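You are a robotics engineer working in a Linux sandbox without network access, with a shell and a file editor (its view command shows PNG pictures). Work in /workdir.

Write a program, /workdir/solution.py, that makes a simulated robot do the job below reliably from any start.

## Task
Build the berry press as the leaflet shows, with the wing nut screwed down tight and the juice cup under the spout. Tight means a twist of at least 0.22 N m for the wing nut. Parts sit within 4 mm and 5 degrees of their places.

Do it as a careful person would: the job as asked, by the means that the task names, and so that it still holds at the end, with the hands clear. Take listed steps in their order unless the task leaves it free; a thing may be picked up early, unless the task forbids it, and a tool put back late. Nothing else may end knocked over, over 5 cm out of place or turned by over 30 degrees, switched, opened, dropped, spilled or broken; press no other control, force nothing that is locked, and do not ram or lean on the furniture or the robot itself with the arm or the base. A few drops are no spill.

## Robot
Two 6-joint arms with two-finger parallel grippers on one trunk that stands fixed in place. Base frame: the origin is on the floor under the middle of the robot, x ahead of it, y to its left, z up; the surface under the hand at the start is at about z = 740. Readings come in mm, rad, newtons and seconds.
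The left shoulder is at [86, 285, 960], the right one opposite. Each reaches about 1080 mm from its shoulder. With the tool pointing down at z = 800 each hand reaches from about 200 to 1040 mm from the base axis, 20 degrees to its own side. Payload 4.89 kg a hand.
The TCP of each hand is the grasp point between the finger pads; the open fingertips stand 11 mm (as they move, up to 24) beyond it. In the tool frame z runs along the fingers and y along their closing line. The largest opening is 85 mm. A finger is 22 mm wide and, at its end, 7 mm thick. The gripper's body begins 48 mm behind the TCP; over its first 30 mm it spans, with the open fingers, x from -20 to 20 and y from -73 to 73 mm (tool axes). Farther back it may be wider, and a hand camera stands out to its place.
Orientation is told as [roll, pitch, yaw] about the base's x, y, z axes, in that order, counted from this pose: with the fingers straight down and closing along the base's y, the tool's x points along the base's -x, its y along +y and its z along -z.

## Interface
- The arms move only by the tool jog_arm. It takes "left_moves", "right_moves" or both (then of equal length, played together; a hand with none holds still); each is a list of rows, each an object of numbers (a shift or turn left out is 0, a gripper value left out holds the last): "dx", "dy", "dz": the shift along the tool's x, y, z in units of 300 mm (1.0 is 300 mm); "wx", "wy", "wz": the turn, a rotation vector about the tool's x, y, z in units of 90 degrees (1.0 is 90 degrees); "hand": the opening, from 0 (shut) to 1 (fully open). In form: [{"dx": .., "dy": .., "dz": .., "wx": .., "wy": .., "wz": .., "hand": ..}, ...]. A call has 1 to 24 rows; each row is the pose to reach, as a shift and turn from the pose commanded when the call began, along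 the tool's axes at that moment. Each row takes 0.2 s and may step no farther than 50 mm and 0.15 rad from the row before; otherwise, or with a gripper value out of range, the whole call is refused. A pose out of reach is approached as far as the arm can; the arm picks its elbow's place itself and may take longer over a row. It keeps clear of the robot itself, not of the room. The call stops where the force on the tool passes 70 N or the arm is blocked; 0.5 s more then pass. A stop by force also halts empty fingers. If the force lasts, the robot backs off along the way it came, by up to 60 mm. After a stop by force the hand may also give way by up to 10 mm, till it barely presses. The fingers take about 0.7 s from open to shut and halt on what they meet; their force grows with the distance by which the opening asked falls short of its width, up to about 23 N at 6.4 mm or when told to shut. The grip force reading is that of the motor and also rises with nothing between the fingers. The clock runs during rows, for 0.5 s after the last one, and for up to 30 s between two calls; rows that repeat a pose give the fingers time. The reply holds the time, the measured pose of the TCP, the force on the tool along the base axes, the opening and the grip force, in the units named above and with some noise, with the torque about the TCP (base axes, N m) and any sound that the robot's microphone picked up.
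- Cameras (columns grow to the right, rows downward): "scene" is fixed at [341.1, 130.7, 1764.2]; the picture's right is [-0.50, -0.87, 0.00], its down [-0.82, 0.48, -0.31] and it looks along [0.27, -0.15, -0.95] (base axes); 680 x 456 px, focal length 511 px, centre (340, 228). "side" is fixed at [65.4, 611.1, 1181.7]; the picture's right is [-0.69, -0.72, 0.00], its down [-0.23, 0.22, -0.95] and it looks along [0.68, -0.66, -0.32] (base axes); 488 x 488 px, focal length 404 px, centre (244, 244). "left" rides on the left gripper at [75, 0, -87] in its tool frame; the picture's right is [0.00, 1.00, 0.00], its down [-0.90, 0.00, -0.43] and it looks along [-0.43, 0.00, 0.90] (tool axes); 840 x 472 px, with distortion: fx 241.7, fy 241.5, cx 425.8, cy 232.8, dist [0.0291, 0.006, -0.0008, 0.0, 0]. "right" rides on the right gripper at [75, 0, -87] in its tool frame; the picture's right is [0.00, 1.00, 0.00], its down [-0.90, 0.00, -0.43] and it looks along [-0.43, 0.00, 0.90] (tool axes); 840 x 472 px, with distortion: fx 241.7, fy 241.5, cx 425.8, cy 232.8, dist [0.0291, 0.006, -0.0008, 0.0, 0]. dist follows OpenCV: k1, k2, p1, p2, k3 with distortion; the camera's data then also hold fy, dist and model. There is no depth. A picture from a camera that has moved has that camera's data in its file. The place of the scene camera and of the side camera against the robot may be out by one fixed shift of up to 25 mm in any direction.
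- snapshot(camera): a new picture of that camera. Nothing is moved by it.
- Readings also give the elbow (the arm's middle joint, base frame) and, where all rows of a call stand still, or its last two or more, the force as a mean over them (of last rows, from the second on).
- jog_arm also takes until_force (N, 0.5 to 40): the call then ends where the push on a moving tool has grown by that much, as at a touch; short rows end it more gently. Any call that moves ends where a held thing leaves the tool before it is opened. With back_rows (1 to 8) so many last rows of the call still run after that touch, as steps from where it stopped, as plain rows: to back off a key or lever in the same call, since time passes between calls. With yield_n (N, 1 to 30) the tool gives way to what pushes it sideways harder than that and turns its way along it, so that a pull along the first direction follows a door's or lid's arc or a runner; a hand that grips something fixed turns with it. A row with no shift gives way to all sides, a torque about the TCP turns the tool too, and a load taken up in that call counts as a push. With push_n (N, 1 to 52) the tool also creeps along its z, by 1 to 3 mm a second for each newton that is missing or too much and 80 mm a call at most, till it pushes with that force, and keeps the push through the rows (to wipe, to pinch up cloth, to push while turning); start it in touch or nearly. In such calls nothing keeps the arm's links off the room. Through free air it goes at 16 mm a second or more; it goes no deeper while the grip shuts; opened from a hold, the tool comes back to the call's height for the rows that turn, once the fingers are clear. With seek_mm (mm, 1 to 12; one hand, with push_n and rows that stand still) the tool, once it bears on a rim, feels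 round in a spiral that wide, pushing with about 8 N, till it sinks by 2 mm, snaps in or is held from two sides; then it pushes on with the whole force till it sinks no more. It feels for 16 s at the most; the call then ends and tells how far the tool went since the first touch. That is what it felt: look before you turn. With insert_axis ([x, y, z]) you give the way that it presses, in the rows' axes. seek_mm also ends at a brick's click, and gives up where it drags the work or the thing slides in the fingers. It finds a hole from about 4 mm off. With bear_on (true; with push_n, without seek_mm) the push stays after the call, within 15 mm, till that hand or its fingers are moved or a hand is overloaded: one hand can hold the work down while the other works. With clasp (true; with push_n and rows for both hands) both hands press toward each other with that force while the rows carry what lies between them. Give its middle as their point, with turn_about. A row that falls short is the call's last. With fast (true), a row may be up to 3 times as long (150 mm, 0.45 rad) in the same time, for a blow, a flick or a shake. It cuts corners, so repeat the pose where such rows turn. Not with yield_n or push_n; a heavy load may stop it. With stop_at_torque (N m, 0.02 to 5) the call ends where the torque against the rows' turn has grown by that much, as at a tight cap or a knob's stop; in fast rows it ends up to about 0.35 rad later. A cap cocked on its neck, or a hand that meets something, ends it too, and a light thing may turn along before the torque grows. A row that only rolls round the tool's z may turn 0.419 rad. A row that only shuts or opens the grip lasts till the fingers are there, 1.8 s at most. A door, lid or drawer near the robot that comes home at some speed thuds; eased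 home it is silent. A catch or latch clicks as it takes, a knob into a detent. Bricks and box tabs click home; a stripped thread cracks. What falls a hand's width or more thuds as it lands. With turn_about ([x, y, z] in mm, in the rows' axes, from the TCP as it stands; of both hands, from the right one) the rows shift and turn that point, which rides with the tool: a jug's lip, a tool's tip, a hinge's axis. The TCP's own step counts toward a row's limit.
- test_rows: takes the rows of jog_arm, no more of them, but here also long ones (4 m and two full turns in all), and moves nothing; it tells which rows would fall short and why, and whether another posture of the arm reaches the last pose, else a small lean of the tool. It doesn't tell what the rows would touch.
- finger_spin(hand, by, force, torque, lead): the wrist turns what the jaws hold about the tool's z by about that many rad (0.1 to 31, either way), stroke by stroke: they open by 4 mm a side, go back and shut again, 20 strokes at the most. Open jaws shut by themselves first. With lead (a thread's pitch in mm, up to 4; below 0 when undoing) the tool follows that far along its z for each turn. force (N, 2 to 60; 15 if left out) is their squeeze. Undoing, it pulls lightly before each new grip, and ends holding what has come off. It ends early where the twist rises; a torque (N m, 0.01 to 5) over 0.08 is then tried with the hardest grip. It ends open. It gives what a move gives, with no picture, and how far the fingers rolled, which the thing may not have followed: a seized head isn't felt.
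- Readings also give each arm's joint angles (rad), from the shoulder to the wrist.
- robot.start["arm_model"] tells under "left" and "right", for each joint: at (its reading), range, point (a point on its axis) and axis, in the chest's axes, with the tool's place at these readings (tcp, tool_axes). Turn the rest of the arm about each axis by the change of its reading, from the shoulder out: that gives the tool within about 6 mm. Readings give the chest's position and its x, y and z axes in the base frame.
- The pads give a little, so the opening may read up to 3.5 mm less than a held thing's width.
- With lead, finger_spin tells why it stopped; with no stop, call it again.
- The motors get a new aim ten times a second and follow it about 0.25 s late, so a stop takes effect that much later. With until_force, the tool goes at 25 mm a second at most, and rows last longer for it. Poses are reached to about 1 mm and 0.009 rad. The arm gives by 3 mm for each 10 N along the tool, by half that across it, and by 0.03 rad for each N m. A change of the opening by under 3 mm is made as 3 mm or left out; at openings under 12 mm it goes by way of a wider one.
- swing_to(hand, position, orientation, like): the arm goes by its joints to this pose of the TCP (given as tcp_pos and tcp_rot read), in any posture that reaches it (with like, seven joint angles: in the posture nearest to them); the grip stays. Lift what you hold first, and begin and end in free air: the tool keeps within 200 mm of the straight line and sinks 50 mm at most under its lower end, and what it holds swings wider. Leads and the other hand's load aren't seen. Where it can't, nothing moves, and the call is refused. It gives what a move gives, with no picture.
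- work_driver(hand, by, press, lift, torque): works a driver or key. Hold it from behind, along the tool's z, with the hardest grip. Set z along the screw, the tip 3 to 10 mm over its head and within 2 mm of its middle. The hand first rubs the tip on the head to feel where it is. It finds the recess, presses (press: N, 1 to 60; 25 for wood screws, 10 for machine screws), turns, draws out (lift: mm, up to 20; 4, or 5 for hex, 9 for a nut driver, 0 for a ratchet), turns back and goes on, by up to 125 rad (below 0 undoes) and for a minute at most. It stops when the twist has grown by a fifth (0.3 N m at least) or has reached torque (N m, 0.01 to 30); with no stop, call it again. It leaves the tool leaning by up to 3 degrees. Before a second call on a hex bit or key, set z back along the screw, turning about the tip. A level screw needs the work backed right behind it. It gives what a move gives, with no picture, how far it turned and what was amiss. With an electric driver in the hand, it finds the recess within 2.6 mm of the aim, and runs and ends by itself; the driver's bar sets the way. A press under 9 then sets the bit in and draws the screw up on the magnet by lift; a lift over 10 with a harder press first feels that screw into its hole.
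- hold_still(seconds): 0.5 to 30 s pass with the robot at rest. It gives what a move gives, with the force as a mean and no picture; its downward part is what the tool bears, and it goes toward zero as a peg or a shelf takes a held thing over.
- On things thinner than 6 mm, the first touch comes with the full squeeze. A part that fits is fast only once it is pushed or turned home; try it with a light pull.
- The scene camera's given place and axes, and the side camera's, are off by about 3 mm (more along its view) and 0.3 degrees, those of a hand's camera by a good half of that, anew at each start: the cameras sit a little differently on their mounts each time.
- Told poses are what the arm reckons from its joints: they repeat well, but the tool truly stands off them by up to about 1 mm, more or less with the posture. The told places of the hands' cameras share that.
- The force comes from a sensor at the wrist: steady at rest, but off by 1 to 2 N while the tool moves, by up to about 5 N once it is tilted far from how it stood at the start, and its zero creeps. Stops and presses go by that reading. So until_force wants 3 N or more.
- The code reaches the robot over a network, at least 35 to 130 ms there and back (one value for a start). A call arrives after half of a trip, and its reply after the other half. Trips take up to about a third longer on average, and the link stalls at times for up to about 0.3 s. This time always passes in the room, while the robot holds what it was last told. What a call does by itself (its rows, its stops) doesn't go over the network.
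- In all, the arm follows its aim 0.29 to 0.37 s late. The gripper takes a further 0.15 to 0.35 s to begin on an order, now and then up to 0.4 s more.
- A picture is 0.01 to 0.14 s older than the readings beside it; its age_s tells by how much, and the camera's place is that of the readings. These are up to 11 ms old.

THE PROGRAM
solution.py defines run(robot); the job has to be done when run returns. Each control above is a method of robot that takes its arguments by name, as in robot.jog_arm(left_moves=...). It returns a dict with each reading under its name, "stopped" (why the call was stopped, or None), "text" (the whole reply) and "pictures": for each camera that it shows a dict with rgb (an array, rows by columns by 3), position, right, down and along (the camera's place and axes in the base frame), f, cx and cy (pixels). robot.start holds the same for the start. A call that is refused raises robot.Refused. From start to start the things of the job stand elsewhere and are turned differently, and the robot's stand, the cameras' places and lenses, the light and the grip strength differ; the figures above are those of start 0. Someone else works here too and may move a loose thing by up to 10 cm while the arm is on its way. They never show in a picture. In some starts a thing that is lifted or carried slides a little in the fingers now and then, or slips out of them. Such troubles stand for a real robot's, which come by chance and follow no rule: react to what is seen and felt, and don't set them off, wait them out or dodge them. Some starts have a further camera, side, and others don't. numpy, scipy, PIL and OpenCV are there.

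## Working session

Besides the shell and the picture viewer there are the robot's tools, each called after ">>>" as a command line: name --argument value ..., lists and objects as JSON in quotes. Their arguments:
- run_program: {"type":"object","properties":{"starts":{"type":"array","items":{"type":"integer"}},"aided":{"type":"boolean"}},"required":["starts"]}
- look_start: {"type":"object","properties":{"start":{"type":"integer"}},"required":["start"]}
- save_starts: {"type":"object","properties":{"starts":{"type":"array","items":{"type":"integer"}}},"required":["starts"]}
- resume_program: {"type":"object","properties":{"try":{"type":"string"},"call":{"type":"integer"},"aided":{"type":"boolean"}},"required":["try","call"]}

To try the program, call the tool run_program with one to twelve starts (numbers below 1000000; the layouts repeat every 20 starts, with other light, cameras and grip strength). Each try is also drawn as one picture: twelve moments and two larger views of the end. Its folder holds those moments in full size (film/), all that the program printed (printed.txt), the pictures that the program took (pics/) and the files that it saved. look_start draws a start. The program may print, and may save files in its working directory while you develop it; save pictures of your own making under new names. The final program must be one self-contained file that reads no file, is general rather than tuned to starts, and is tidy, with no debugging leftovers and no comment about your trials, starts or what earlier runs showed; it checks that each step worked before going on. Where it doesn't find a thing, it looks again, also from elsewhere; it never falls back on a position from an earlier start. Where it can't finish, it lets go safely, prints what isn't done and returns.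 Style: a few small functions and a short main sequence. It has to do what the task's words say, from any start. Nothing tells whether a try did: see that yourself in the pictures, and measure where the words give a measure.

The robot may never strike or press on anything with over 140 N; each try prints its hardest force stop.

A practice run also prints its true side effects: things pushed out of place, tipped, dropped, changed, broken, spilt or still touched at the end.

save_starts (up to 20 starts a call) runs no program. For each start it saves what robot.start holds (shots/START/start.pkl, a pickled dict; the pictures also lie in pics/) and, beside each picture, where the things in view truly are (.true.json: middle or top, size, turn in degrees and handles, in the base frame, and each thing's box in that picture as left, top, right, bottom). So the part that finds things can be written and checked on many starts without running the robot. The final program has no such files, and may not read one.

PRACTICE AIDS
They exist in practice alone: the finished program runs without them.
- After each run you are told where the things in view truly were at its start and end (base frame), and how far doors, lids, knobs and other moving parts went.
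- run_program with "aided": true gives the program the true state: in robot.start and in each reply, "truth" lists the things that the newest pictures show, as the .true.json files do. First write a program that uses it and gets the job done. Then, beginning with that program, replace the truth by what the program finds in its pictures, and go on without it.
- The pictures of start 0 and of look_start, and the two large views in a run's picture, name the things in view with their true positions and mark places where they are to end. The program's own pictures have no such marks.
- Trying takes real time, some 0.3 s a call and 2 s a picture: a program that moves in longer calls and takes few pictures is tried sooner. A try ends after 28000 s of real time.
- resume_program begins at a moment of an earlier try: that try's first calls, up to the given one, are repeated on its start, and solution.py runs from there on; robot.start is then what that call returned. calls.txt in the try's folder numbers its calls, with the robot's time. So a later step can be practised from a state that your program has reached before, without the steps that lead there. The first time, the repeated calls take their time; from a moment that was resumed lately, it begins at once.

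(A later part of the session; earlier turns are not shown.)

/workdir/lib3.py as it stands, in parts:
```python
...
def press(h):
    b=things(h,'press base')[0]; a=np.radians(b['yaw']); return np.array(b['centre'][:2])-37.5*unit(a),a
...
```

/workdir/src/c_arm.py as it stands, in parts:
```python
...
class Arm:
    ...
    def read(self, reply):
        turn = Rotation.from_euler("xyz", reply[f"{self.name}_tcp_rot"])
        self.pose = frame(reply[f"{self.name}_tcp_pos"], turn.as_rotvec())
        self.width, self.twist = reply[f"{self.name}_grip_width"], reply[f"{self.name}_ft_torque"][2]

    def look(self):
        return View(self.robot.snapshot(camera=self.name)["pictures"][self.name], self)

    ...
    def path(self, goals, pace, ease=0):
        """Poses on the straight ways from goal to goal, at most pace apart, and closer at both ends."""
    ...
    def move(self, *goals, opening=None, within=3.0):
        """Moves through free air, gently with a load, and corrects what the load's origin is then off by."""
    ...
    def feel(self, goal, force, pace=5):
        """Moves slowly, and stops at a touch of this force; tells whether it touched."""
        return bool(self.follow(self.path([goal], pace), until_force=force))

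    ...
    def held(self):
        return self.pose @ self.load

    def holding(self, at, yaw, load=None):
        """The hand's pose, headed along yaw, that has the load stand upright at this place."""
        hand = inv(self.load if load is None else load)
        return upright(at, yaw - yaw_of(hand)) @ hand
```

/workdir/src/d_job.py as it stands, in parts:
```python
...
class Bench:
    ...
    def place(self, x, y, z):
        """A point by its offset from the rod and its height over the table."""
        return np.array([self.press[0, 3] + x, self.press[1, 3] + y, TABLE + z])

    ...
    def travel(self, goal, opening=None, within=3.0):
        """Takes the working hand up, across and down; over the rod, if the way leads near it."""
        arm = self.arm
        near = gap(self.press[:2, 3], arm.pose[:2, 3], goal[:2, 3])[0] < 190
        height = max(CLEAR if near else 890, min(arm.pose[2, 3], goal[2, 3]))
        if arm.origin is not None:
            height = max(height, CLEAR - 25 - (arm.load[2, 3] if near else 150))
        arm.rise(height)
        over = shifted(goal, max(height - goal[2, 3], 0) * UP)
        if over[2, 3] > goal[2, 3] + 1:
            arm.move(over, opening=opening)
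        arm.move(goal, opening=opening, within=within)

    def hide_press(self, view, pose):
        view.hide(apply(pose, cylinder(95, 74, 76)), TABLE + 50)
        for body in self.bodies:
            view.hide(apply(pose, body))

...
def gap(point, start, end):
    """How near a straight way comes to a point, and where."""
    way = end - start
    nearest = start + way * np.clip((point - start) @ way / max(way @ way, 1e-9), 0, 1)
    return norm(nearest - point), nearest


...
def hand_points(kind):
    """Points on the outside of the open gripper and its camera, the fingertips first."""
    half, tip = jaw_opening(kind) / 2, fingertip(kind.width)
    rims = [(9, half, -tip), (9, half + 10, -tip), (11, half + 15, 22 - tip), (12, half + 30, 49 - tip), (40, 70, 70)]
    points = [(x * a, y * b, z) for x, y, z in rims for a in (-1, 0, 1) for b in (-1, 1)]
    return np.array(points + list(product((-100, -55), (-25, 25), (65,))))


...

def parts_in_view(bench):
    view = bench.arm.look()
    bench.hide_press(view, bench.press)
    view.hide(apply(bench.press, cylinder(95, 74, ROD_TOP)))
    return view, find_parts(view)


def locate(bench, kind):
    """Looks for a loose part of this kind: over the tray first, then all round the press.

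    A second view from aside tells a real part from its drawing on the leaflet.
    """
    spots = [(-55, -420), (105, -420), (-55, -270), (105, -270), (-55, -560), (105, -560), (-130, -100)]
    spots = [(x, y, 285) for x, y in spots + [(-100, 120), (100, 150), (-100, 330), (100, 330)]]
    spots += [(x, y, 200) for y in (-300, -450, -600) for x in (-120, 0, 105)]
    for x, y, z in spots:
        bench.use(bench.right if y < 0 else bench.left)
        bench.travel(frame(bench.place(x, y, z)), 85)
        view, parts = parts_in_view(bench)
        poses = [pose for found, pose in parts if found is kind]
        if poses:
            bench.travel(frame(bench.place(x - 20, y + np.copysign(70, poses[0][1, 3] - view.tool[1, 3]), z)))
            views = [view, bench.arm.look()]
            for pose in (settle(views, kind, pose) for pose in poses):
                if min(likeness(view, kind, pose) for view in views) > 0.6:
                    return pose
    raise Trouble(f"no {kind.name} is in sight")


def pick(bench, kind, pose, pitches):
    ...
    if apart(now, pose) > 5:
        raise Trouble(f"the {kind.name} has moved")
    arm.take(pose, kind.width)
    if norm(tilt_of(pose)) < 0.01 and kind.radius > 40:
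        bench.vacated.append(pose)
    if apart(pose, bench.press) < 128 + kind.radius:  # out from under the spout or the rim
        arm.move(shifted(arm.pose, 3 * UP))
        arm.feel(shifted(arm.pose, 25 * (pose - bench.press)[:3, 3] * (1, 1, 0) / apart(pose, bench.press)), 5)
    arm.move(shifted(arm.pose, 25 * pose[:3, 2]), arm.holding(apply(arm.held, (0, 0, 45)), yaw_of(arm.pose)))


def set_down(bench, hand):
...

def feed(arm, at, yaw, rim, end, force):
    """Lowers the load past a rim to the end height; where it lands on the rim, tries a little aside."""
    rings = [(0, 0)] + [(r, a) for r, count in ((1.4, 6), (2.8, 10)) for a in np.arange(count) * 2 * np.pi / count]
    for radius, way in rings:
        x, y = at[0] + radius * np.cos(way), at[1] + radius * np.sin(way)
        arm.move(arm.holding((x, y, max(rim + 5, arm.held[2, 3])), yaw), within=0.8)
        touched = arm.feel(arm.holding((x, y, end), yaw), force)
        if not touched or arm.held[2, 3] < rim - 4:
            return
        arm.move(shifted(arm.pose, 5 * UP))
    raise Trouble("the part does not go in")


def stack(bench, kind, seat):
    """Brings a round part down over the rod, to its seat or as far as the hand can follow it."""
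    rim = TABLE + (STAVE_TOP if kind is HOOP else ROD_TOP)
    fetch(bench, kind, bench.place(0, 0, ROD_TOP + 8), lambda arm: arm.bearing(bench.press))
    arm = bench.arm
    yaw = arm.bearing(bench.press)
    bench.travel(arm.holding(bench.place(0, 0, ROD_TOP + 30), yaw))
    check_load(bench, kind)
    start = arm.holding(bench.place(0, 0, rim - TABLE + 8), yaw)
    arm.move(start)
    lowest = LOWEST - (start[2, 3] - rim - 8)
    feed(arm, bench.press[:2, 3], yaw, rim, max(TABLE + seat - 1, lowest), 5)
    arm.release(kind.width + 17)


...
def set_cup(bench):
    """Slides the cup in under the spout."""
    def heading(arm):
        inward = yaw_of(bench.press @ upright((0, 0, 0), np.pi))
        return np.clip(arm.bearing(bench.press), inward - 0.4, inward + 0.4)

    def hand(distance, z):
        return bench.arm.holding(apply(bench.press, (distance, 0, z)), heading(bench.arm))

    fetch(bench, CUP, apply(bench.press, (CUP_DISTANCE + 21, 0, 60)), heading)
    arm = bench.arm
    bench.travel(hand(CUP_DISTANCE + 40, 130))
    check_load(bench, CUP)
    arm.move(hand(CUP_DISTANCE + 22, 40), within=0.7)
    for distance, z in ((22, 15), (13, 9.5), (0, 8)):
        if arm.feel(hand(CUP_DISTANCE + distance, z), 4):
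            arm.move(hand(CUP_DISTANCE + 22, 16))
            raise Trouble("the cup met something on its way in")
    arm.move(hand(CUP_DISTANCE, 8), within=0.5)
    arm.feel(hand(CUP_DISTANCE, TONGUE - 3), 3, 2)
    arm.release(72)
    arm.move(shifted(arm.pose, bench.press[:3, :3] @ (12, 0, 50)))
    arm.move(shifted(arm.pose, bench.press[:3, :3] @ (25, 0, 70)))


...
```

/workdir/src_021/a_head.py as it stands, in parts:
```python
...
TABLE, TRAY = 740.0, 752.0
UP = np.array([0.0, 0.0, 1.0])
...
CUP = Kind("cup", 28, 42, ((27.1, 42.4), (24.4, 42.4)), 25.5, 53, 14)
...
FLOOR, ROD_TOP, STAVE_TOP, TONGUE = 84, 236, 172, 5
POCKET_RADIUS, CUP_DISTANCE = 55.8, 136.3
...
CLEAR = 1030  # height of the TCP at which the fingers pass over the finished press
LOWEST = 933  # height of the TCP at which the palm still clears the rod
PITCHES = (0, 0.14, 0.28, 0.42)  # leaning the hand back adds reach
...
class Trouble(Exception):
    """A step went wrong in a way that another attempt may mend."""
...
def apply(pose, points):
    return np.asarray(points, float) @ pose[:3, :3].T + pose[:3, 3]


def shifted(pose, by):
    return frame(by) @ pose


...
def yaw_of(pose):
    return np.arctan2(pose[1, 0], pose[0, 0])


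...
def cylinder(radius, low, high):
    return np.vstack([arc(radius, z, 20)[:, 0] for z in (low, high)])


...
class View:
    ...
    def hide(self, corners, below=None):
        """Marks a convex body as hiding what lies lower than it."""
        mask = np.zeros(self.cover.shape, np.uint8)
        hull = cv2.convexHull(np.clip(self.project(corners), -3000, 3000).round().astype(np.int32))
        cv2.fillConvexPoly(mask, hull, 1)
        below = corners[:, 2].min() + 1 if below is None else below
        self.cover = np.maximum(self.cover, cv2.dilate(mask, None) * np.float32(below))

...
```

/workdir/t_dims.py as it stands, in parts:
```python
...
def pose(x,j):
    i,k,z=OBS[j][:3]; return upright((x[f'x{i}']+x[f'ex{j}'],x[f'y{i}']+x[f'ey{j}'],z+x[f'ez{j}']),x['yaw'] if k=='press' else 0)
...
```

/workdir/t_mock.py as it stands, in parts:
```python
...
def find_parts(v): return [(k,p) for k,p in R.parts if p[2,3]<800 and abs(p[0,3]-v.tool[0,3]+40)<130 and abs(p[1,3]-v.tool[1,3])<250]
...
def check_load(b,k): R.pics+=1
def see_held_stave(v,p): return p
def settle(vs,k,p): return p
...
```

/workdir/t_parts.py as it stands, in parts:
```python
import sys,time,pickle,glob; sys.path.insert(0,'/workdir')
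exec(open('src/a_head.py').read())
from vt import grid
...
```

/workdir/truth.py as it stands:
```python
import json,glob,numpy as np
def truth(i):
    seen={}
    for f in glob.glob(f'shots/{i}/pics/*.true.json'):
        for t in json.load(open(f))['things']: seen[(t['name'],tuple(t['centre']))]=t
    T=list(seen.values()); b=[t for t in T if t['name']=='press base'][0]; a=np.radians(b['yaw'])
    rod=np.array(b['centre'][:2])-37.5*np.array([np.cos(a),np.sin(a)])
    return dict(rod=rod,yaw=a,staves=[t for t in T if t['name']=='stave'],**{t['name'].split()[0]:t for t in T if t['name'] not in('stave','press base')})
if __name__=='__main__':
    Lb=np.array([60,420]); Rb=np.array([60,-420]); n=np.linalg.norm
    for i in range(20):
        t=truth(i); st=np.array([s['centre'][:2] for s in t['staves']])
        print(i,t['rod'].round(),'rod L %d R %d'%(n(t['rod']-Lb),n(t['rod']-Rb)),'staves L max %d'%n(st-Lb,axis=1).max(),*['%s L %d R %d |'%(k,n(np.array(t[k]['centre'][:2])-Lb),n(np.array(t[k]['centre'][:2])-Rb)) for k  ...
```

```bash
cd /workdir; for r in runs/021_start* runs/020_start* runs/019_start* runs/018_start*; do grep -H -B3 "slipped" $r/notes.txt | cut -c1-230 | grep -v "fit v" ; done | head -90
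```

```text
runs/021_start1/notes.txt- 354  655.2   again (v354) [745.7 -13.0 752.0 y0.000 t0.000,0.000] 0.81 TRUE [746.0, -12.0, 766.0] t0
runs/021_start1/notes.txt- 355  657.7   take [745.1 -12.7 779.8 y-0.527 t-0.004,0.003] w 48.1 load [-0.1 -0.1 -27.8 y0.527 t0.005,0.000]
runs/021_start1/notes.txt- 357  661.8   ! left [744.9, -12.7, 985.7] F [-0.3, 0.8, -0.8] w 0.0 heard: thud / stopped in row 9 (left hand): the held thing left the tool; the comman
runs/021_start1/notes.txt: 357  661.8   PRINT Trouble: the part slipped out of the fingers
runs/021_start10/notes.txt- 428  718.8   again (v428) [466.2 -109.0 752.0 y1.564 t0.000,0.000] 0.57 
runs/021_start10/notes.txt- 429  721.0   take [466.8 -108.7 779.3 y1.569 t-0.002,-0.003] w 24.9 load [-0.5 0.6 -27.3 y-0.000 t0.003,-0.002]
runs/021_start10/notes.txt- 431  724.0   ! right [466.8, -108.8, 885.2] F [-0.3, 0.8, -0.6] w 0.0 stopped in row 4 (right hand): the held thing left the tool; the comma
runs/021_start10/notes.txt: 431  724.0   PRINT Trouble: the part slipped out of the fingers
runs/021_start22/notes.txt- 355  611.4   again (v355) [811.7 -368.7 740.0 y-0.000 t0.000,0.000] 0.82 TRUE [810.0, -369.0, 754.0] t0
runs/021_start22/notes.txt- 356  613.6   take [810.2 -370.3 768.1 y1.045 t0.119,-0.067] w 48.0 load [-2.0 -0.4 -28.1 y-1.049 t-0.002,0.136]
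runs/021_start22/notes.txt- 357  615.5   ! right [810.5, -370.3, 808.1] F [0.7, -0.2, -0.4] w 36.8 stopped in row 5 (right hand): the held thing left the tool; the comma
runs/021_start22/notes.txt: 357  615.5   PRINT Trouble: the part slipped out of the fingers
runs/021_start23/notes.txt- 516  885.8   again (v516) [488.3 -291.4 752.0 y-0.000 t0.000,0.000] 0.84 
runs/021_start23/notes.txt- 517  888.0   take [484.1 -292.1 787.8 y0.269 t0.069,-0.270] w 52.3 load [-6.7 -0.3 -35.3 y-0.278 t0.005,0.279]
runs/021_start23/notes.txt- 519  891.1   ! right [483.6, -292.0, 900.8] F [0.0, 0.0, -0.5] w 37.9 stopped in row 5 (right hand): the held thing left the tool; the comma
runs/021_start23/notes.txt: 519  891.1   PRINT Trouble: the part slipped out of the fingers
runs/021_start8/notes.txt- 337  596.4   again (v337) [655.6 -256.0 752.0 y-0.000 t0.000,0.000] 0.73 TRUE [709.0, 115.0, 872.0] t0
runs/021_start8/notes.txt- 338  598.9   take [655.0 -255.6 778.9 y0.264 t0.004,-0.002] w 47.9 load [0.0 -0.6 -26.9 y-0.264 t-0.003,0.003]
runs/021_start8/notes.txt- 339  600.9   ! right [655.2, -255.6, 819.2] F [0.3, 0.9, -0.3] w 36.7 stopped in row 5 (right hand): the held thing left the tool; the comma
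runs/021_start8/notes.txt: 339  600.9   PRINT Trouble: the part slipped out of the fingers
--
runs/021_start8/notes.txt- 382  674.4   again (v382) [579.8 -387.5 740.0 y0.048 t0.000,0.000] 0.72 
runs/021_start8/notes.txt- 383  676.9   take [579.9 -387.9 764.3 y0.833 t0.000,-0.003] w 37.5 load [-0.5 0.4 -24.3 y-0.785 t0.002,0.002]
runs/021_start8/notes.txt- 386  685.2   ! right [653.6, -100.0, 1030.7] F [0.3, -0.4, -0.1] w 17.6 heard: thud / stopped in row 14 (right hand): the held thing left the tool; the comm
runs/021_start8/notes.txt: 386  685.2   PRINT Trouble: the part slipped out of the fingers
--
runs/021_start8/notes.txt- 410  723.0   again (v410) [646.3 -139.1 752.0 y0.009 t0.000,0.000] 0.66 
runs/021_start8/notes.txt- 411  725.3   take [645.9 -139.8 777.5 y0.534 t-0.003,-0.004] w 37.5 load [-0.7 0.8 -25.5 y-0.524 t0.005,0.002]
runs/021_start8/notes.txt- 413  729.9   ! right [646.4, -139.7, 1031.0] F [0.9, 1.0, -0.9] w 0.0 heard: thud / stopped in row 12 (right hand): the held thing left the tool; the comm
runs/021_start8/notes.txt: 413  729.9   PRINT Trouble: the part slipped out of the fingers
--
runs/021_start8/notes.txt- 460  808.0   again (v460) [573.9 -312.0 752.0 y2.394 t0.000,0.000] 0.70 
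runs/021_start8/notes.txt- 461  810.3   take [574.3 -311.3 779.4 y-0.754 t0.004,-0.001] w 24.9 load [-0.0 -0.6 -27.4 y-3.137 t-0.003,-0.002]
runs/021_start8/notes.txt- 462  812.1   ! right [574.3, -311.3, 819.3] F [0.4, 0.5, -0.4] w 0.0 stopped in row 5 (right hand): the held thing left the tool; the comma
runs/021_start8/notes.txt: 462  812.1   PRINT Trouble: the part slipped out of the fingers
runs/020_start0/notes.txt- 131  224.8 take [711.5 317.4 869.9 y-0.023 t-0.003,-0.005] w 10.0 load [-0.9 0.1 -117.9 y-0.001 t0.003,0.005]
runs/020_start0/notes.txt- 133  230.6 ! left [635.5, 177.9, 960.0] F [0.2, 0.0, 0.0] w 26.0 heard: thud
runs/020_start0/notes.txt: 133  230.6 PRINT the part slipped out of the fingers
--
runs/020_start0/notes.txt- 148  251.7 take [787.2 316.9 870.0 y-0.007 t0.002,0.005] w 10.0 load [0.5 0.0 -118.0 y0.002 t-0.002,-0.005]
runs/020_start0/notes.txt- 150  256.0 ! left [777.9, 218.8, 961.0] F [0.1, -0.1, -0.1] w 26.0 heard: thud
runs/020_start0/notes.txt: 150  256.0 PRINT the part slipped out of the fingers
--
runs/020_start0/notes.txt- 159  266.2    stray [84. 57.] r 101 {'name': 'stave', 'centre': [811.0, 182.0, 748.0], 'size': [10.0, 22.0, 110.0], 'yaw': -117.0, 'tilt': 90, 'foot_top_z': [740.0, 756.0]}
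runs/020_start0/notes.txt- 165  275.5 take [636.6 361.8 870.5 y-0.007 t-0.002,0.002] w 10.0 load [-0.4 0.5 -118.5 y-0.003 t0.002,-0.002]
runs/020_start0/notes.txt: 167  282.0 PRINT the part slipped out of the fingers
runs/020_start1/notes.txt-  66  120.9 take [737.9 421.7 870.2 y0.000 t0.003,-0.001] w 10.1 load [-0.6 -0.4 -118.2 y0.001 t-0.003,0.001]
runs/020_start1/notes.txt:  68  125.5 PRINT the part slipped out of the fingers
--
runs/020_start1/notes.txt-  83  146.1 take [811.0 421.5 870.0 y0.000 t-0.003,-0.005] w 10.1 load [-0.4 0.3 -118.0 y-0.001 t0.003,0.005]
runs/020_start1/notes.txt-  85  150.1 ! left [855.6, 367.7, 959.7] F [-0.3, -0.2, -0.2] w 25.9 heard: thud
runs/020_start1/notes.txt:  85  150.1 PRINT the part slipped out of the fingers
--
runs/020_start1/notes.txt- 100  169.6 take [885.7 422.4 869.9 y-0.009 t0.003,-0.004] w 10.1 load [-0.3 -0.8 -117.9 y-0.000 t-0.003,0.004]
runs/020_start1/notes.txt- 102  174.4 ! left [815.1, 362.2, 960.6] F [0.3, -0.6, 0.2] w 25.9 heard: thud
runs/020_start1/notes.txt: 102  174.4 PRINT the part slipped out of the fingers
runs/020_start12/notes.txt- 116  199.3 take [783.6 320.0 870.6 y0.032 t-0.000,0.002] w 9.9 load [0.2 0.1 -118.6 y0.000 t0.000,-0.002]
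runs/020_start12/notes.txt- 118  205.0 ! left [923.2, 181.1, 960.7] F [-0.2, 0.1, -0.1] w 25.6 heard: thud
runs/020_start12/notes.txt: 118  205.0 PRINT the part slipped out of the fingers
--
runs/020_start12/notes.txt- 133  225.9 take [859.0 323.0 870.2 y0.023 t-0.000,0.003] w 9.9 load [0.0 -0.1 -118.2 y-0.001 t0.000,-0.003]
runs/020_start12/notes.txt- 135  231.3 ! left [777.1, 185.1, 959.4] F [-0.6, -0.1, -0.4] w 25.6 heard: thud
runs/020_start12/notes.txt: 135  231.3 PRINT the part slipped out of the fingers
runs/020_start12/notes.txt- 144  242.5 DROP [-73.2 77.4 841.2 y0.784 t0.004,-0.004] [138, 140, 142, 144] [850.6 107.9 740.0 y-1.358 t0.000,0.000] [857.4 344.6 752.0 y0.023 t0.000,0.000] 7 3
runs/020_start12/notes.txt- 150  251.9 take [935.7 323.7 869.2 y0.019 t-0.004,0.004] w 9.9 load [0.3 0.3 -117.2 y0.002 t0.004,-0.004]
runs/020_start12/notes.txt: 152  255.3 PRINT the part slipped out of the fingers
runs/020_start15/notes.txt-  68  116.9 take [737.5 323.1 869.8 y-0.016 t-0.003,0.005] w 9.9 load [0.6 -0.5 -117.8 y0.005 t0.003,-0.005]
runs/020_start15/notes.txt:  69  119.0 PRINT the part slipped out of the fingers
runs/020_start15/notes.txt-  78  128.7 DROP [-89.7 139.7 842.3 y-0.017 t-0.003,-0.002] [72, 74, 76, 78] [827.8 182.5 740.0 y-1.600 t0.000,0.000] [812.0 389.8 752.0 y-0.000 t0.000,0.000] 11 0
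runs/020_start15/notes.txt-  84  137.2 take [812.4 321.9 869.7 y-0.021 t-0.005,0.000] w 9.9 load [-0.3 0.8 -117.7 y0.001 t0.005,-0.000]
runs/020_start15/notes.txt:  85  139.4 PRINT the part slipped out of the fingers
--
runs/020_start15/notes.txt-  94  149.8    stray [ 59. 188.] r 198 {'name': 'stave', 'centre': [887.0, 371.0, 807.0], 'size': [10.0, 22.0, 110.0], 'yaw': -90.0, 'tilt': 4, 'foot_top_z': [752.0, 862.0]}
runs/020_start15/notes.txt- 100  158.5 take [887.1 322.5 869.8 y-0.012 t-0.002,-0.003] w 9.9 load [-0.4 0.4 -117.8 y-0.003 t0.002,0.003]
runs/020_start15/notes.txt: 102  163.2 PRINT the part slipped out of the fingers
runs/020_start2/notes.txt-  64  113.1 take [701.9 272.5 869.8 y0.012 t-0.001,0.002] w 9.9 load [0.1 -0.0 -117.8 y-0.005 t0.001,-0.002]
runs/020_start2/notes.txt:  66  117.6 PRINT the part slipped out of the fingers
runs/020_start3/notes.txt-  65  112.7 take [532.6 270.8 870.4 y0.007 t-0.004,-0.005] w 10.0 load [-0.7 0.4 -118.4 y0.000 t0.004,0.005]
runs/020_start3/notes.txt:  67  117.2 PRINT the part slipped out of the fingers
runs/020_start4/notes.txt- 125  205.4 SET True
runs/020_start4/notes.txt- 131  215.1 take [764.7 317.3 869.8 y-0.008 t-0.009,-0.005] w 9.9 load [-1.2 0.9 -117.8 y0.003 t0.009,0.005]
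runs/020_start4/notes.txt: 133  218.7 PRINT the part slipped out of the fingers
--
runs/020_start4/notes.txt- 148  237.4 take [837.2 316.8 869.9 y-0.009 t0.002,0.004] w 9.9 load [0.6 -0.4 -117.9 y0.007 t-0.002,-0.004]
runs/020_start4/notes.txt- 150  242.1 ! left [801.5, 163.0, 960.4] F [0.0, -0.7, 0.0] w 25.8 heard: thud
runs/020_start4/notes.txt: 150  242.1 PRINT the part slipped out of the fingers
--
runs/020_start4/notes.txt- 165  261.1 take [689.2 361.8 870.5 y-0.014 t0.004,-0.000] w 9.9 load [-0.6 -0.5 -118.5 y0.005 t-0.004,-0.000]
runs/020_start4/notes.txt- 167  266.0 ! left [741.0, 166.7, 961.3] F [-0.3, -0.7, -0.2] w 25.8 heard: thud
runs/020_start4/notes.txt: 167  266.0 PRINT the part slipped out of the fingers
```

```bash
cd /workdir; grep -h -A2 "DROP" runs/022_start*/notes.txt | grep -c DROP; for r in runs/022_start*; do echo $r; grep  "ODD" $r/notes.txt | cut -c1-150; done
```

```text
151
runs/022_start0
 116  199.8 DROP spacer [692.1 -139.2 1006.0 y-0.097 t0.002,-0.002] v116 ODD None
 137  234.6 DROP spacer [693.1 -37.6 1004.7 y0.424 t-0.008,0.000] v137 ODD None
 175  302.4 DROP wing nut [624.7 -104.7 1005.9 y0.684 t0.002,0.001] v175 ODD None
 200  343.8 DROP washer [710.1 -101.0 1007.1 y0.413 t-0.002,0.002] v200 ODD None
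 235  401.3 DROP cup [761.6 -200.5 1006.2 y0.433 t-0.000,-0.001] v235 ODD None
 256  434.5 DROP spacer [668.1 -108.6 1006.4 y0.418 t-0.000,-0.003] v256 ODD None
 278  468.8 DROP spacer [653.9 -39.3 1006.2 y0.164 t-0.000,0.004] v278 ODD None
 300  503.3 DROP spacer [655.8 -66.9 1005.9 y0.166 t-0.005,0.003] v300 ODD None
runs/022_start11
 117  199.8 DROP spacer [700.9 -63.1 1006.3 y0.550 t0.002,0.002] v117 ODD None
 139  235.4 DROP spacer [676.4 -3.2 1005.7 y0.541 t-0.001,-0.001] v139 ODD None
 191  323.9 DROP wing nut [608.6 8.8 1005.8 y0.803 t0.001,-0.004] v191 ODD None
 225  381.3 DROP washer [665.9 -31.6 1006.3 y0.547 t-0.001,-0.000] v225 ODD None
 250  421.8 DROP cup [637.1 -46.2 1006.5 y0.552 t-0.001,-0.002] v250 ODD None
 301  516.7 DROP spacer [627.3 43.2 1005.8 y-1.171 t-0.016,0.001] v301 ODD None
runs/022_start13
 255  424.6 DROP washer [725.8 -136.7 1005.6 y0.628 t-0.005,0.000] v255 ODD None
 275  452.4 DROP cup [626.4 -345.4 990.5 y-0.000 t0.002,-0.000] v275 ODD None
 296  483.8 DROP spacer [673.7 -145.7 1006.2 y0.371 t-0.004,0.001] v296 ODD None
 316  512.5 DROP spacer [903.6 -386.5 946.7 y0.001 t-0.001,-0.004] v316 ODD None
 337  546.6 DROP spacer [739.4 -175.4 1005.4 y0.627 t-0.004,-0.001] v337 ODD None
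runs/022_start14
 102  172.3 DROP spacer [539.9 -291.0 1005.6 y0.724 t0.003,-0.000] v102 ODD None
 193  328.3 DROP wing nut [605.9 -110.2 1005.1 y0.726 t-0.001,0.001] v193 ODD None
 326  568.4 DROP spacer [613.2 -63.8 1006.3 y-0.060 t0.000,0.000] v326 ODD None
runs/022_start15
  97  165.2 DROP spacer [799.8 16.3 1004.9 y0.405 t0.008,-0.018] v97 ODD None
 118  202.6 DROP spacer [804.4 14.6 1004.9 y1.721 t0.009,-0.021] v118 ODD None
 151  258.6 DROP spacer [723.7 -212.7 1005.2 y-0.646 t-0.001,-0.002] v151 ODD None
 229  396.9 DROP washer [799.2 -159.5 1005.6 y0.672 t0.000,0.000] v229 ODD None
 250  428.9 DROP cup [774.0 -31.4 1005.1 y0.406 t-0.002,0.003] v250 ODD None
runs/022_start2
 219  376.7 DROP washer [736.4 -46.2 1007.6 y0.645 t-0.004,-0.002] v219 ODD None
 241  411.4 DROP cup [728.7 -85.0 1005.5 y0.337 t0.003,0.008] v241 ODD None
runs/022_start3
 145  252.0 DROP spacer [559.5 -70.6 1006.3 y0.257 t-0.003,0.003] v145 ODD None
 166  287.4 DROP wing nut [531.8 -95.0 1005.9 y0.770 t-0.000,-0.003] v166 ODD None
 200  343.8 DROP washer [553.9 -152.4 1005.3 y0.246 t-0.006,0.000] v200 ODD None
 221  377.4 DROP cup [569.0 -81.8 1006.6 y0.516 t0.001,0.003] v221 ODD None
 243  413.5 DROP spacer [571.2 -172.6 1005.3 y0.771 t-0.003,0.004] v243 ODD None
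runs/022_start4
 147  254.3 DROP spacer [713.4 -66.5 1005.7 y-0.413 t0.002,0.001] v147 ODD None
 288  489.9 DROP cup [639.5 -303.5 1006.1 y0.374 t-0.000,0.000] v288 ODD None
 309  523.9 DROP spacer [815.7 -186.7 1005.3 y0.618 t-0.006,0.005] v309 ODD None
 336  567.0 DROP spacer [730.2 -54.3 1005.4 y0.101 t-0.001,0.005] v336 ODD None
runs/022_start5
 104  180.6 DROP spacer [496.6 -330.9 1006.1 y-0.013 t-0.002,0.001] v104 ODD None
 126  217.0 DROP spacer [571.5 -121.2 1005.8 y0.767 t-0.001,-0.001] v126 ODD None
 148  255.6 DROP spacer [567.2 -74.1 1005.3 y-1.059 t-0.001,0.002] v148 ODD None
 171  296.1 DROP spacer [647.3 -173.8 1006.2 y1.023 t0.000,-0.004] v171 ODD None
 220  382.8 DROP wing nut [557.5 -74.3 1005.6 y0.905 t-0.005,0.008] v220 ODD None
 255  442.7 DROP washer [613.6 -162.3 1006.8 y0.496 t0.003,0.003] v255 ODD None
 293  507.2 DROP cup [551.5 -100.0 1006.1 y0.238 t-0.001,0.002] v293 ODD None
 333  576.0 DROP spacer [550.3 -44.6 1005.5 y-0.286 t-0.001,0.001] v333 ODD None
runs/022_start6
 104  180.0 DROP spacer [672.1 -94.6 1006.4 y0.507 t-0.002,-0.006] v104 ODD None
 134  230.1 DROP spacer [630.9 -61.4 1006.0 y0.760 t-0.000,0.000] v134 ODD None
 173  297.1 DROP wing nut [608.0 -20.4 1006.3 y0.767 t0.002,-0.005] v173 ODD None
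 207  357.1 DROP washer [602.5 -53.5 1005.6 y0.247 t0.001,-0.004] v207 ODD None
 260  449.6 DROP cup [596.8 -51.8 1006.0 y0.752 t0.002,-0.002] v260 ODD None
 281  483.4 DROP spacer [612.3 -157.5 1005.9 y0.499 t-0.000,-0.003] v281 ODD None
 302  517.1 DROP spacer [551.9 -149.6 1005.8 y0.506 t0.003,-0.003] v302 ODD None
runs/022_start7
 188  350.9 DROP wing nut [682.5 -101.3 1006.0 y0.642 t-0.000,-0.000] v188 ODD None
 223  410.6 DROP washer [762.6 -153.2 1005.6 y-0.150 t-0.002,0.001] v223 ODD None
 258  469.4 DROP cup [729.7 -73.1 1005.2 y0.118 t-0.003,0.001] v258 ODD None
runs/022_start9
 118  205.1 DROP spacer [760.9 -3.0 1006.6 y-0.895 t-0.002,0.002] v118 ODD None
 139  240.3 DROP spacer [755.7 -91.9 1005.0 y-0.369 t-0.009,-0.003] v139 ODD None
 211  360.2 DROP wing nut [754.0 -8.2 1006.4 y0.671 t-0.003,0.000] v211 ODD None
 294  496.3 DROP spacer [769.3 -148.9 1005.9 y-0.103 t-0.003,0.000] v294 ODD None
```

```bash
cd /workdir; python3 - <<'E'
import re
def sub(f,a,b):
    s=open(f).read(); assert s.count(a)==1,(f,a,s.count(a)); open(f,'w').write(s.replace(a,b))
D='src/d_job.py'; A='src/a_head.py'
sub(A,"""LOWEST = 933 ""","""LOW = 808  # height at which a carried part passes over the other loose ones
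LOWEST = 933 """)
sub(D,'''def feed(arm, at, yaw, rim, end, force):
    """Lowers the load past a rim to the end height; where it lands on the rim, tries a little aside."""
    rings = [(0, 0)] + [(r, a) for r, count in ((1.4, 6), (2.8, 10)) for a in np.arange(count) * 2 * np.pi / count]
    for radius, way in rings:
        x, y = at[0] + radius * np.cos(way), at[1] + radius * np.sin(way)
        arm.move(arm.holding((x, y, max(rim + 5, arm.held[2, 3])), yaw), within=0.8)
        touched = arm.feel(arm.holding((x, y, end), yaw), force)
        if not touched or arm.held[2, 3] < rim - 4:
            return
        arm.move(shifted(arm.pose, 5 * UP))
    raise Trouble("the part does not go in")
''','''def feed(arm, at, yaw, rim, end):
    """Lowers the load past a rim to the end height; where it lands on the rim, tries a little aside."""
    rings = [(0, 0)] + [(r, a) for r, count in ((1.4, 6), (2.8, 10)) for a in np.arange(count) * 2 * np.pi / count]
    for radius, way in rings:
        x, y = at[0] + radius * np.cos(way), at[1] + radius * np.sin(way)
        arm.move(arm.holding((x, y, max(rim + 5, arm.held[2, 3])), yaw), within=0.8)
        for force in (5, 6, 7, 8, 8):
            if not arm.feel(arm.holding((x, y, end), yaw), force) or arm.held[2, 3] < min(end + 10, rim - 4):
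                return
            if arm.held[2, 3] > rim - 4:
                break
        arm.move(shifted(arm.pose, 5 * UP))
    raise Trouble("the part does not go in")
''')
sub(D,"max(TABLE + seat - 1, lowest), 5)","max(TABLE + seat - 1, lowest))")
sub(D,'''    bench.travel(arm.holding(bench.place(0, 0, ROD_TOP + 30), yaw))
    check_load''','''    beside = (140 + kind.radius) * np.array([0.77, -0.64])
    carry(bench, kind, apply(bench.press, (*beside, ROD_TOP + 30)), yaw)
    arm.move(arm.holding(bench.place(0, 0, ROD_TOP + 30), yaw))
    check_load''')
sub(D,'''    arm.move(shifted(arm.pose, 25 * pose[:3, 2]), arm.holding(apply(arm.held, (0, 0, 45)), yaw_of(arm.pose)))

''','''    arm.move(shifted(arm.pose, 25 * pose[:3, 2]), arm.holding((*apply(arm.held, 45 * UP)[:2], LOW), yaw_of(arm.pose)))


def carry(bench, kind, at, yaw):
    """Brings a part to a place; low, where it cannot fall far, unless the press is in the way."""
    arm, rod = bench.arm, bench.press[:2, 3]
    low = arm.holding((*at[:2], LOW), yaw)
    hand = np.vstack([apply(pose, hand_points(kind)) for pose in arm.path([low], 20)])
    if gap(rod, arm.held[:2, 3], at[:2]) < 128 + kind.radius or norm(hand[:, :2] - rod, axis=1).min() < 85:
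        return bench.travel(arm.holding(at, yaw))
    arm.move(low)
    arm.move(arm.holding(at, yaw))

''')
sub(D,'''    """How near a straight way comes to a point, and where."""
    way = end - start
    nearest = start + way * np.clip((point - start) @ way / max(way @ way, 1e-9), 0, 1)
    return norm(nearest - point), nearest
''','''    """How near a straight way comes to a point."""
    way = end - start
    return norm(start + way * np.clip((point - start) @ way / max(way @ way, 1e-9), 0, 1) - point)
''')
sub(D,"goal[:2, 3])[0] < 190","goal[:2, 3]) < 190")
sub(D,'''    bench.travel(hand(CUP_DISTANCE + 40, 130))
''','''    carry(bench, CUP, apply(bench.press, (CUP_DISTANCE + 40, 0, 130)), heading(arm))
''')
sub(D,'''def parts_in_view(bench):
    view = bench.arm.look()
    bench.hide_press(view, bench.press)
    view.hide(apply(bench.press, cylinder(95, 74, ROD_TOP)))
    return view, find_parts(view)
''','''def parts_in_view(bench):
    """A view, and the loose parts in it; what lies behind the press is a drawing on the leaflet."""
    view = bench.arm.look()
    bench.hide_press(view, bench.press)
    view.hide(apply(bench.press, cylinder(95, 74, ROD_TOP)))
    corner = bench.place(160, -280, 0)
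    return view, [(kind, pose) for kind, pose in find_parts(view) if (pose[:2, 3] < corner[:2]).any()]
''')
sub(D,"    A second view from aside tells a real part from its drawing on the leaflet.\n","    A second view from aside has to confirm it.\n")
E
grep -n "gap(" src/*.py; ./build.sh; timeout 500 python3 t_mock.py 0 1 12 5 8
```

```text
src/d_job.py:32:        near = gap(self.press[:2, 3], arm.pose[:2, 3], goal[:2, 3]) < 190
src/d_job.py:72:def gap(point, start, end):
src/d_job.py:213:    if gap(rod, arm.held[:2, 3], at[:2]) < 128 + kind.radius or norm(hand[:, :2] - rod, axis=1).min() < 85:
1219 solution.pyTraceback (most recent call last):
  File "/workdir/t_mock.py", line 79, in <module>
    R=Mock(i); t0=time.time(); run(R); print(i,'sim %.0f calls %d pics %d cpu %.1f'%(R.t,R.calls,R.pics,time.time()-t0),R.worst)
                               ~~~^^^
  File "<string>", line 537, in run
  File "/workdir/t_mock.py", line 77, in achieve
    def achieve(b,do,*a): STEP[0]=do.__name__+str([getattr(x,'name',x) for x in a[1:]]); return _ach(b,do,*a)
                                                                                                ~~~~^^^^^^^^^
  File "<string>", line 515, in achieve
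  File "<string>", line 400, in set_stave
  File "<string>", line 353, in take_stave
  File "<string>", line 92, in see_stave
AttributeError: 'V' object has no attribute 'colour'
```

```bash
cd /workdir; sed -i 's/^def see_held_stave(v,p): return p/def see_held_stave(v,p): return p\ndef see_stave(v,p,*a): return p\n_tv=Bench.travel\ndef _travel(s,*a,**k):\n    if sys._getframe(1).f_code.co_name=="carry": print("   high carry",STEP[0],fp(s.arm.held))\n    return _tv(s,*a,**k)\nBench.travel=_travel/' t_mock.py; timeout 550 python3 t_mock.py $(seq 0 19)
```

```text
The press is built.
0 sim 834 calls 381 pics 107 cpu 2.0 (np.float64(12.5), "stack['washer', 202]")
   high carry stack['washer', 202] [747.0 -12.0 808.0 y-1.309 t-0.000,0.000]
The press is built.
1 sim 970 calls 432 pics 115 cpu 2.7 (np.float64(12.5), "stack['washer', 202]")
The press is built.
2 sim 834 calls 381 pics 105 cpu 2.1 (np.float64(12.4), "stack['washer', 202]")
The press is built.
3 sim 832 calls 381 pics 106 cpu 2.0 (np.float64(12.4), "stack['washer', 202]")
The press is built.
4 sim 835 calls 381 pics 106 cpu 2.0 (np.float64(12.5), "stack['washer', 202]")
The press is built.
5 sim 844 calls 386 pics 108 cpu 2.1 (np.float64(12.4), "stack['washer', 202]")
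The press is built.
6 sim 833 calls 380 pics 105 cpu 2.1 (np.float64(12.4), "stack['washer', 202]")
The press is built.
7 sim 837 calls 381 pics 106 cpu 2.0 (np.float64(12.5), "stack['washer', 202]")
The press is built.
8 sim 834 calls 382 pics 106 cpu 2.0 (np.float64(12.5), "stack['washer', 202]")
The press is built.
9 sim 840 calls 382 pics 106 cpu 2.1 (np.float64(12.6), "stack['washer', 202]")
The press is built.
10 sim 839 calls 384 pics 106 cpu 2.1 (np.float64(12.4), "stack['washer', 202]")
The press is built.
11 sim 837 calls 382 pics 107 cpu 2.0 (np.float64(12.4), "stack['washer', 202]")
The press is built.
12 sim 846 calls 383 pics 107 cpu 2.4 (np.float64(12.8), "stack['washer', 202]")
The press is built.
13 sim 840 calls 383 pics 107 cpu 2.0 (np.float64(12.4), "stack['washer', 202]")
The press is built.
14 sim 841 calls 384 pics 107 cpu 2.0 (np.float64(12.5), "stack['washer', 202]")
The press is built.
15 sim 883 calls 398 pics 110 cpu 2.3 (np.float64(12.7), "stack['washer', 202]")
The press is built.
16 sim 833 calls 380 pics 106 cpu 2.0 (np.float64(12.5), "stack['washer', 202]")
The press is built.
17 sim 839 calls 380 pics 106 cpu 2.0 (np.float64(12.8), "stack['washer', 202]")
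The press is built.
18 sim 836 calls 381 pics 107 cpu 2.0 (np.float64(12.5), "stack['washer', 202]")
The press is built.
19 sim 846 calls 383 pics 107 cpu 2.1 (np.float64(12.8), "stack['washer', 202]")
```

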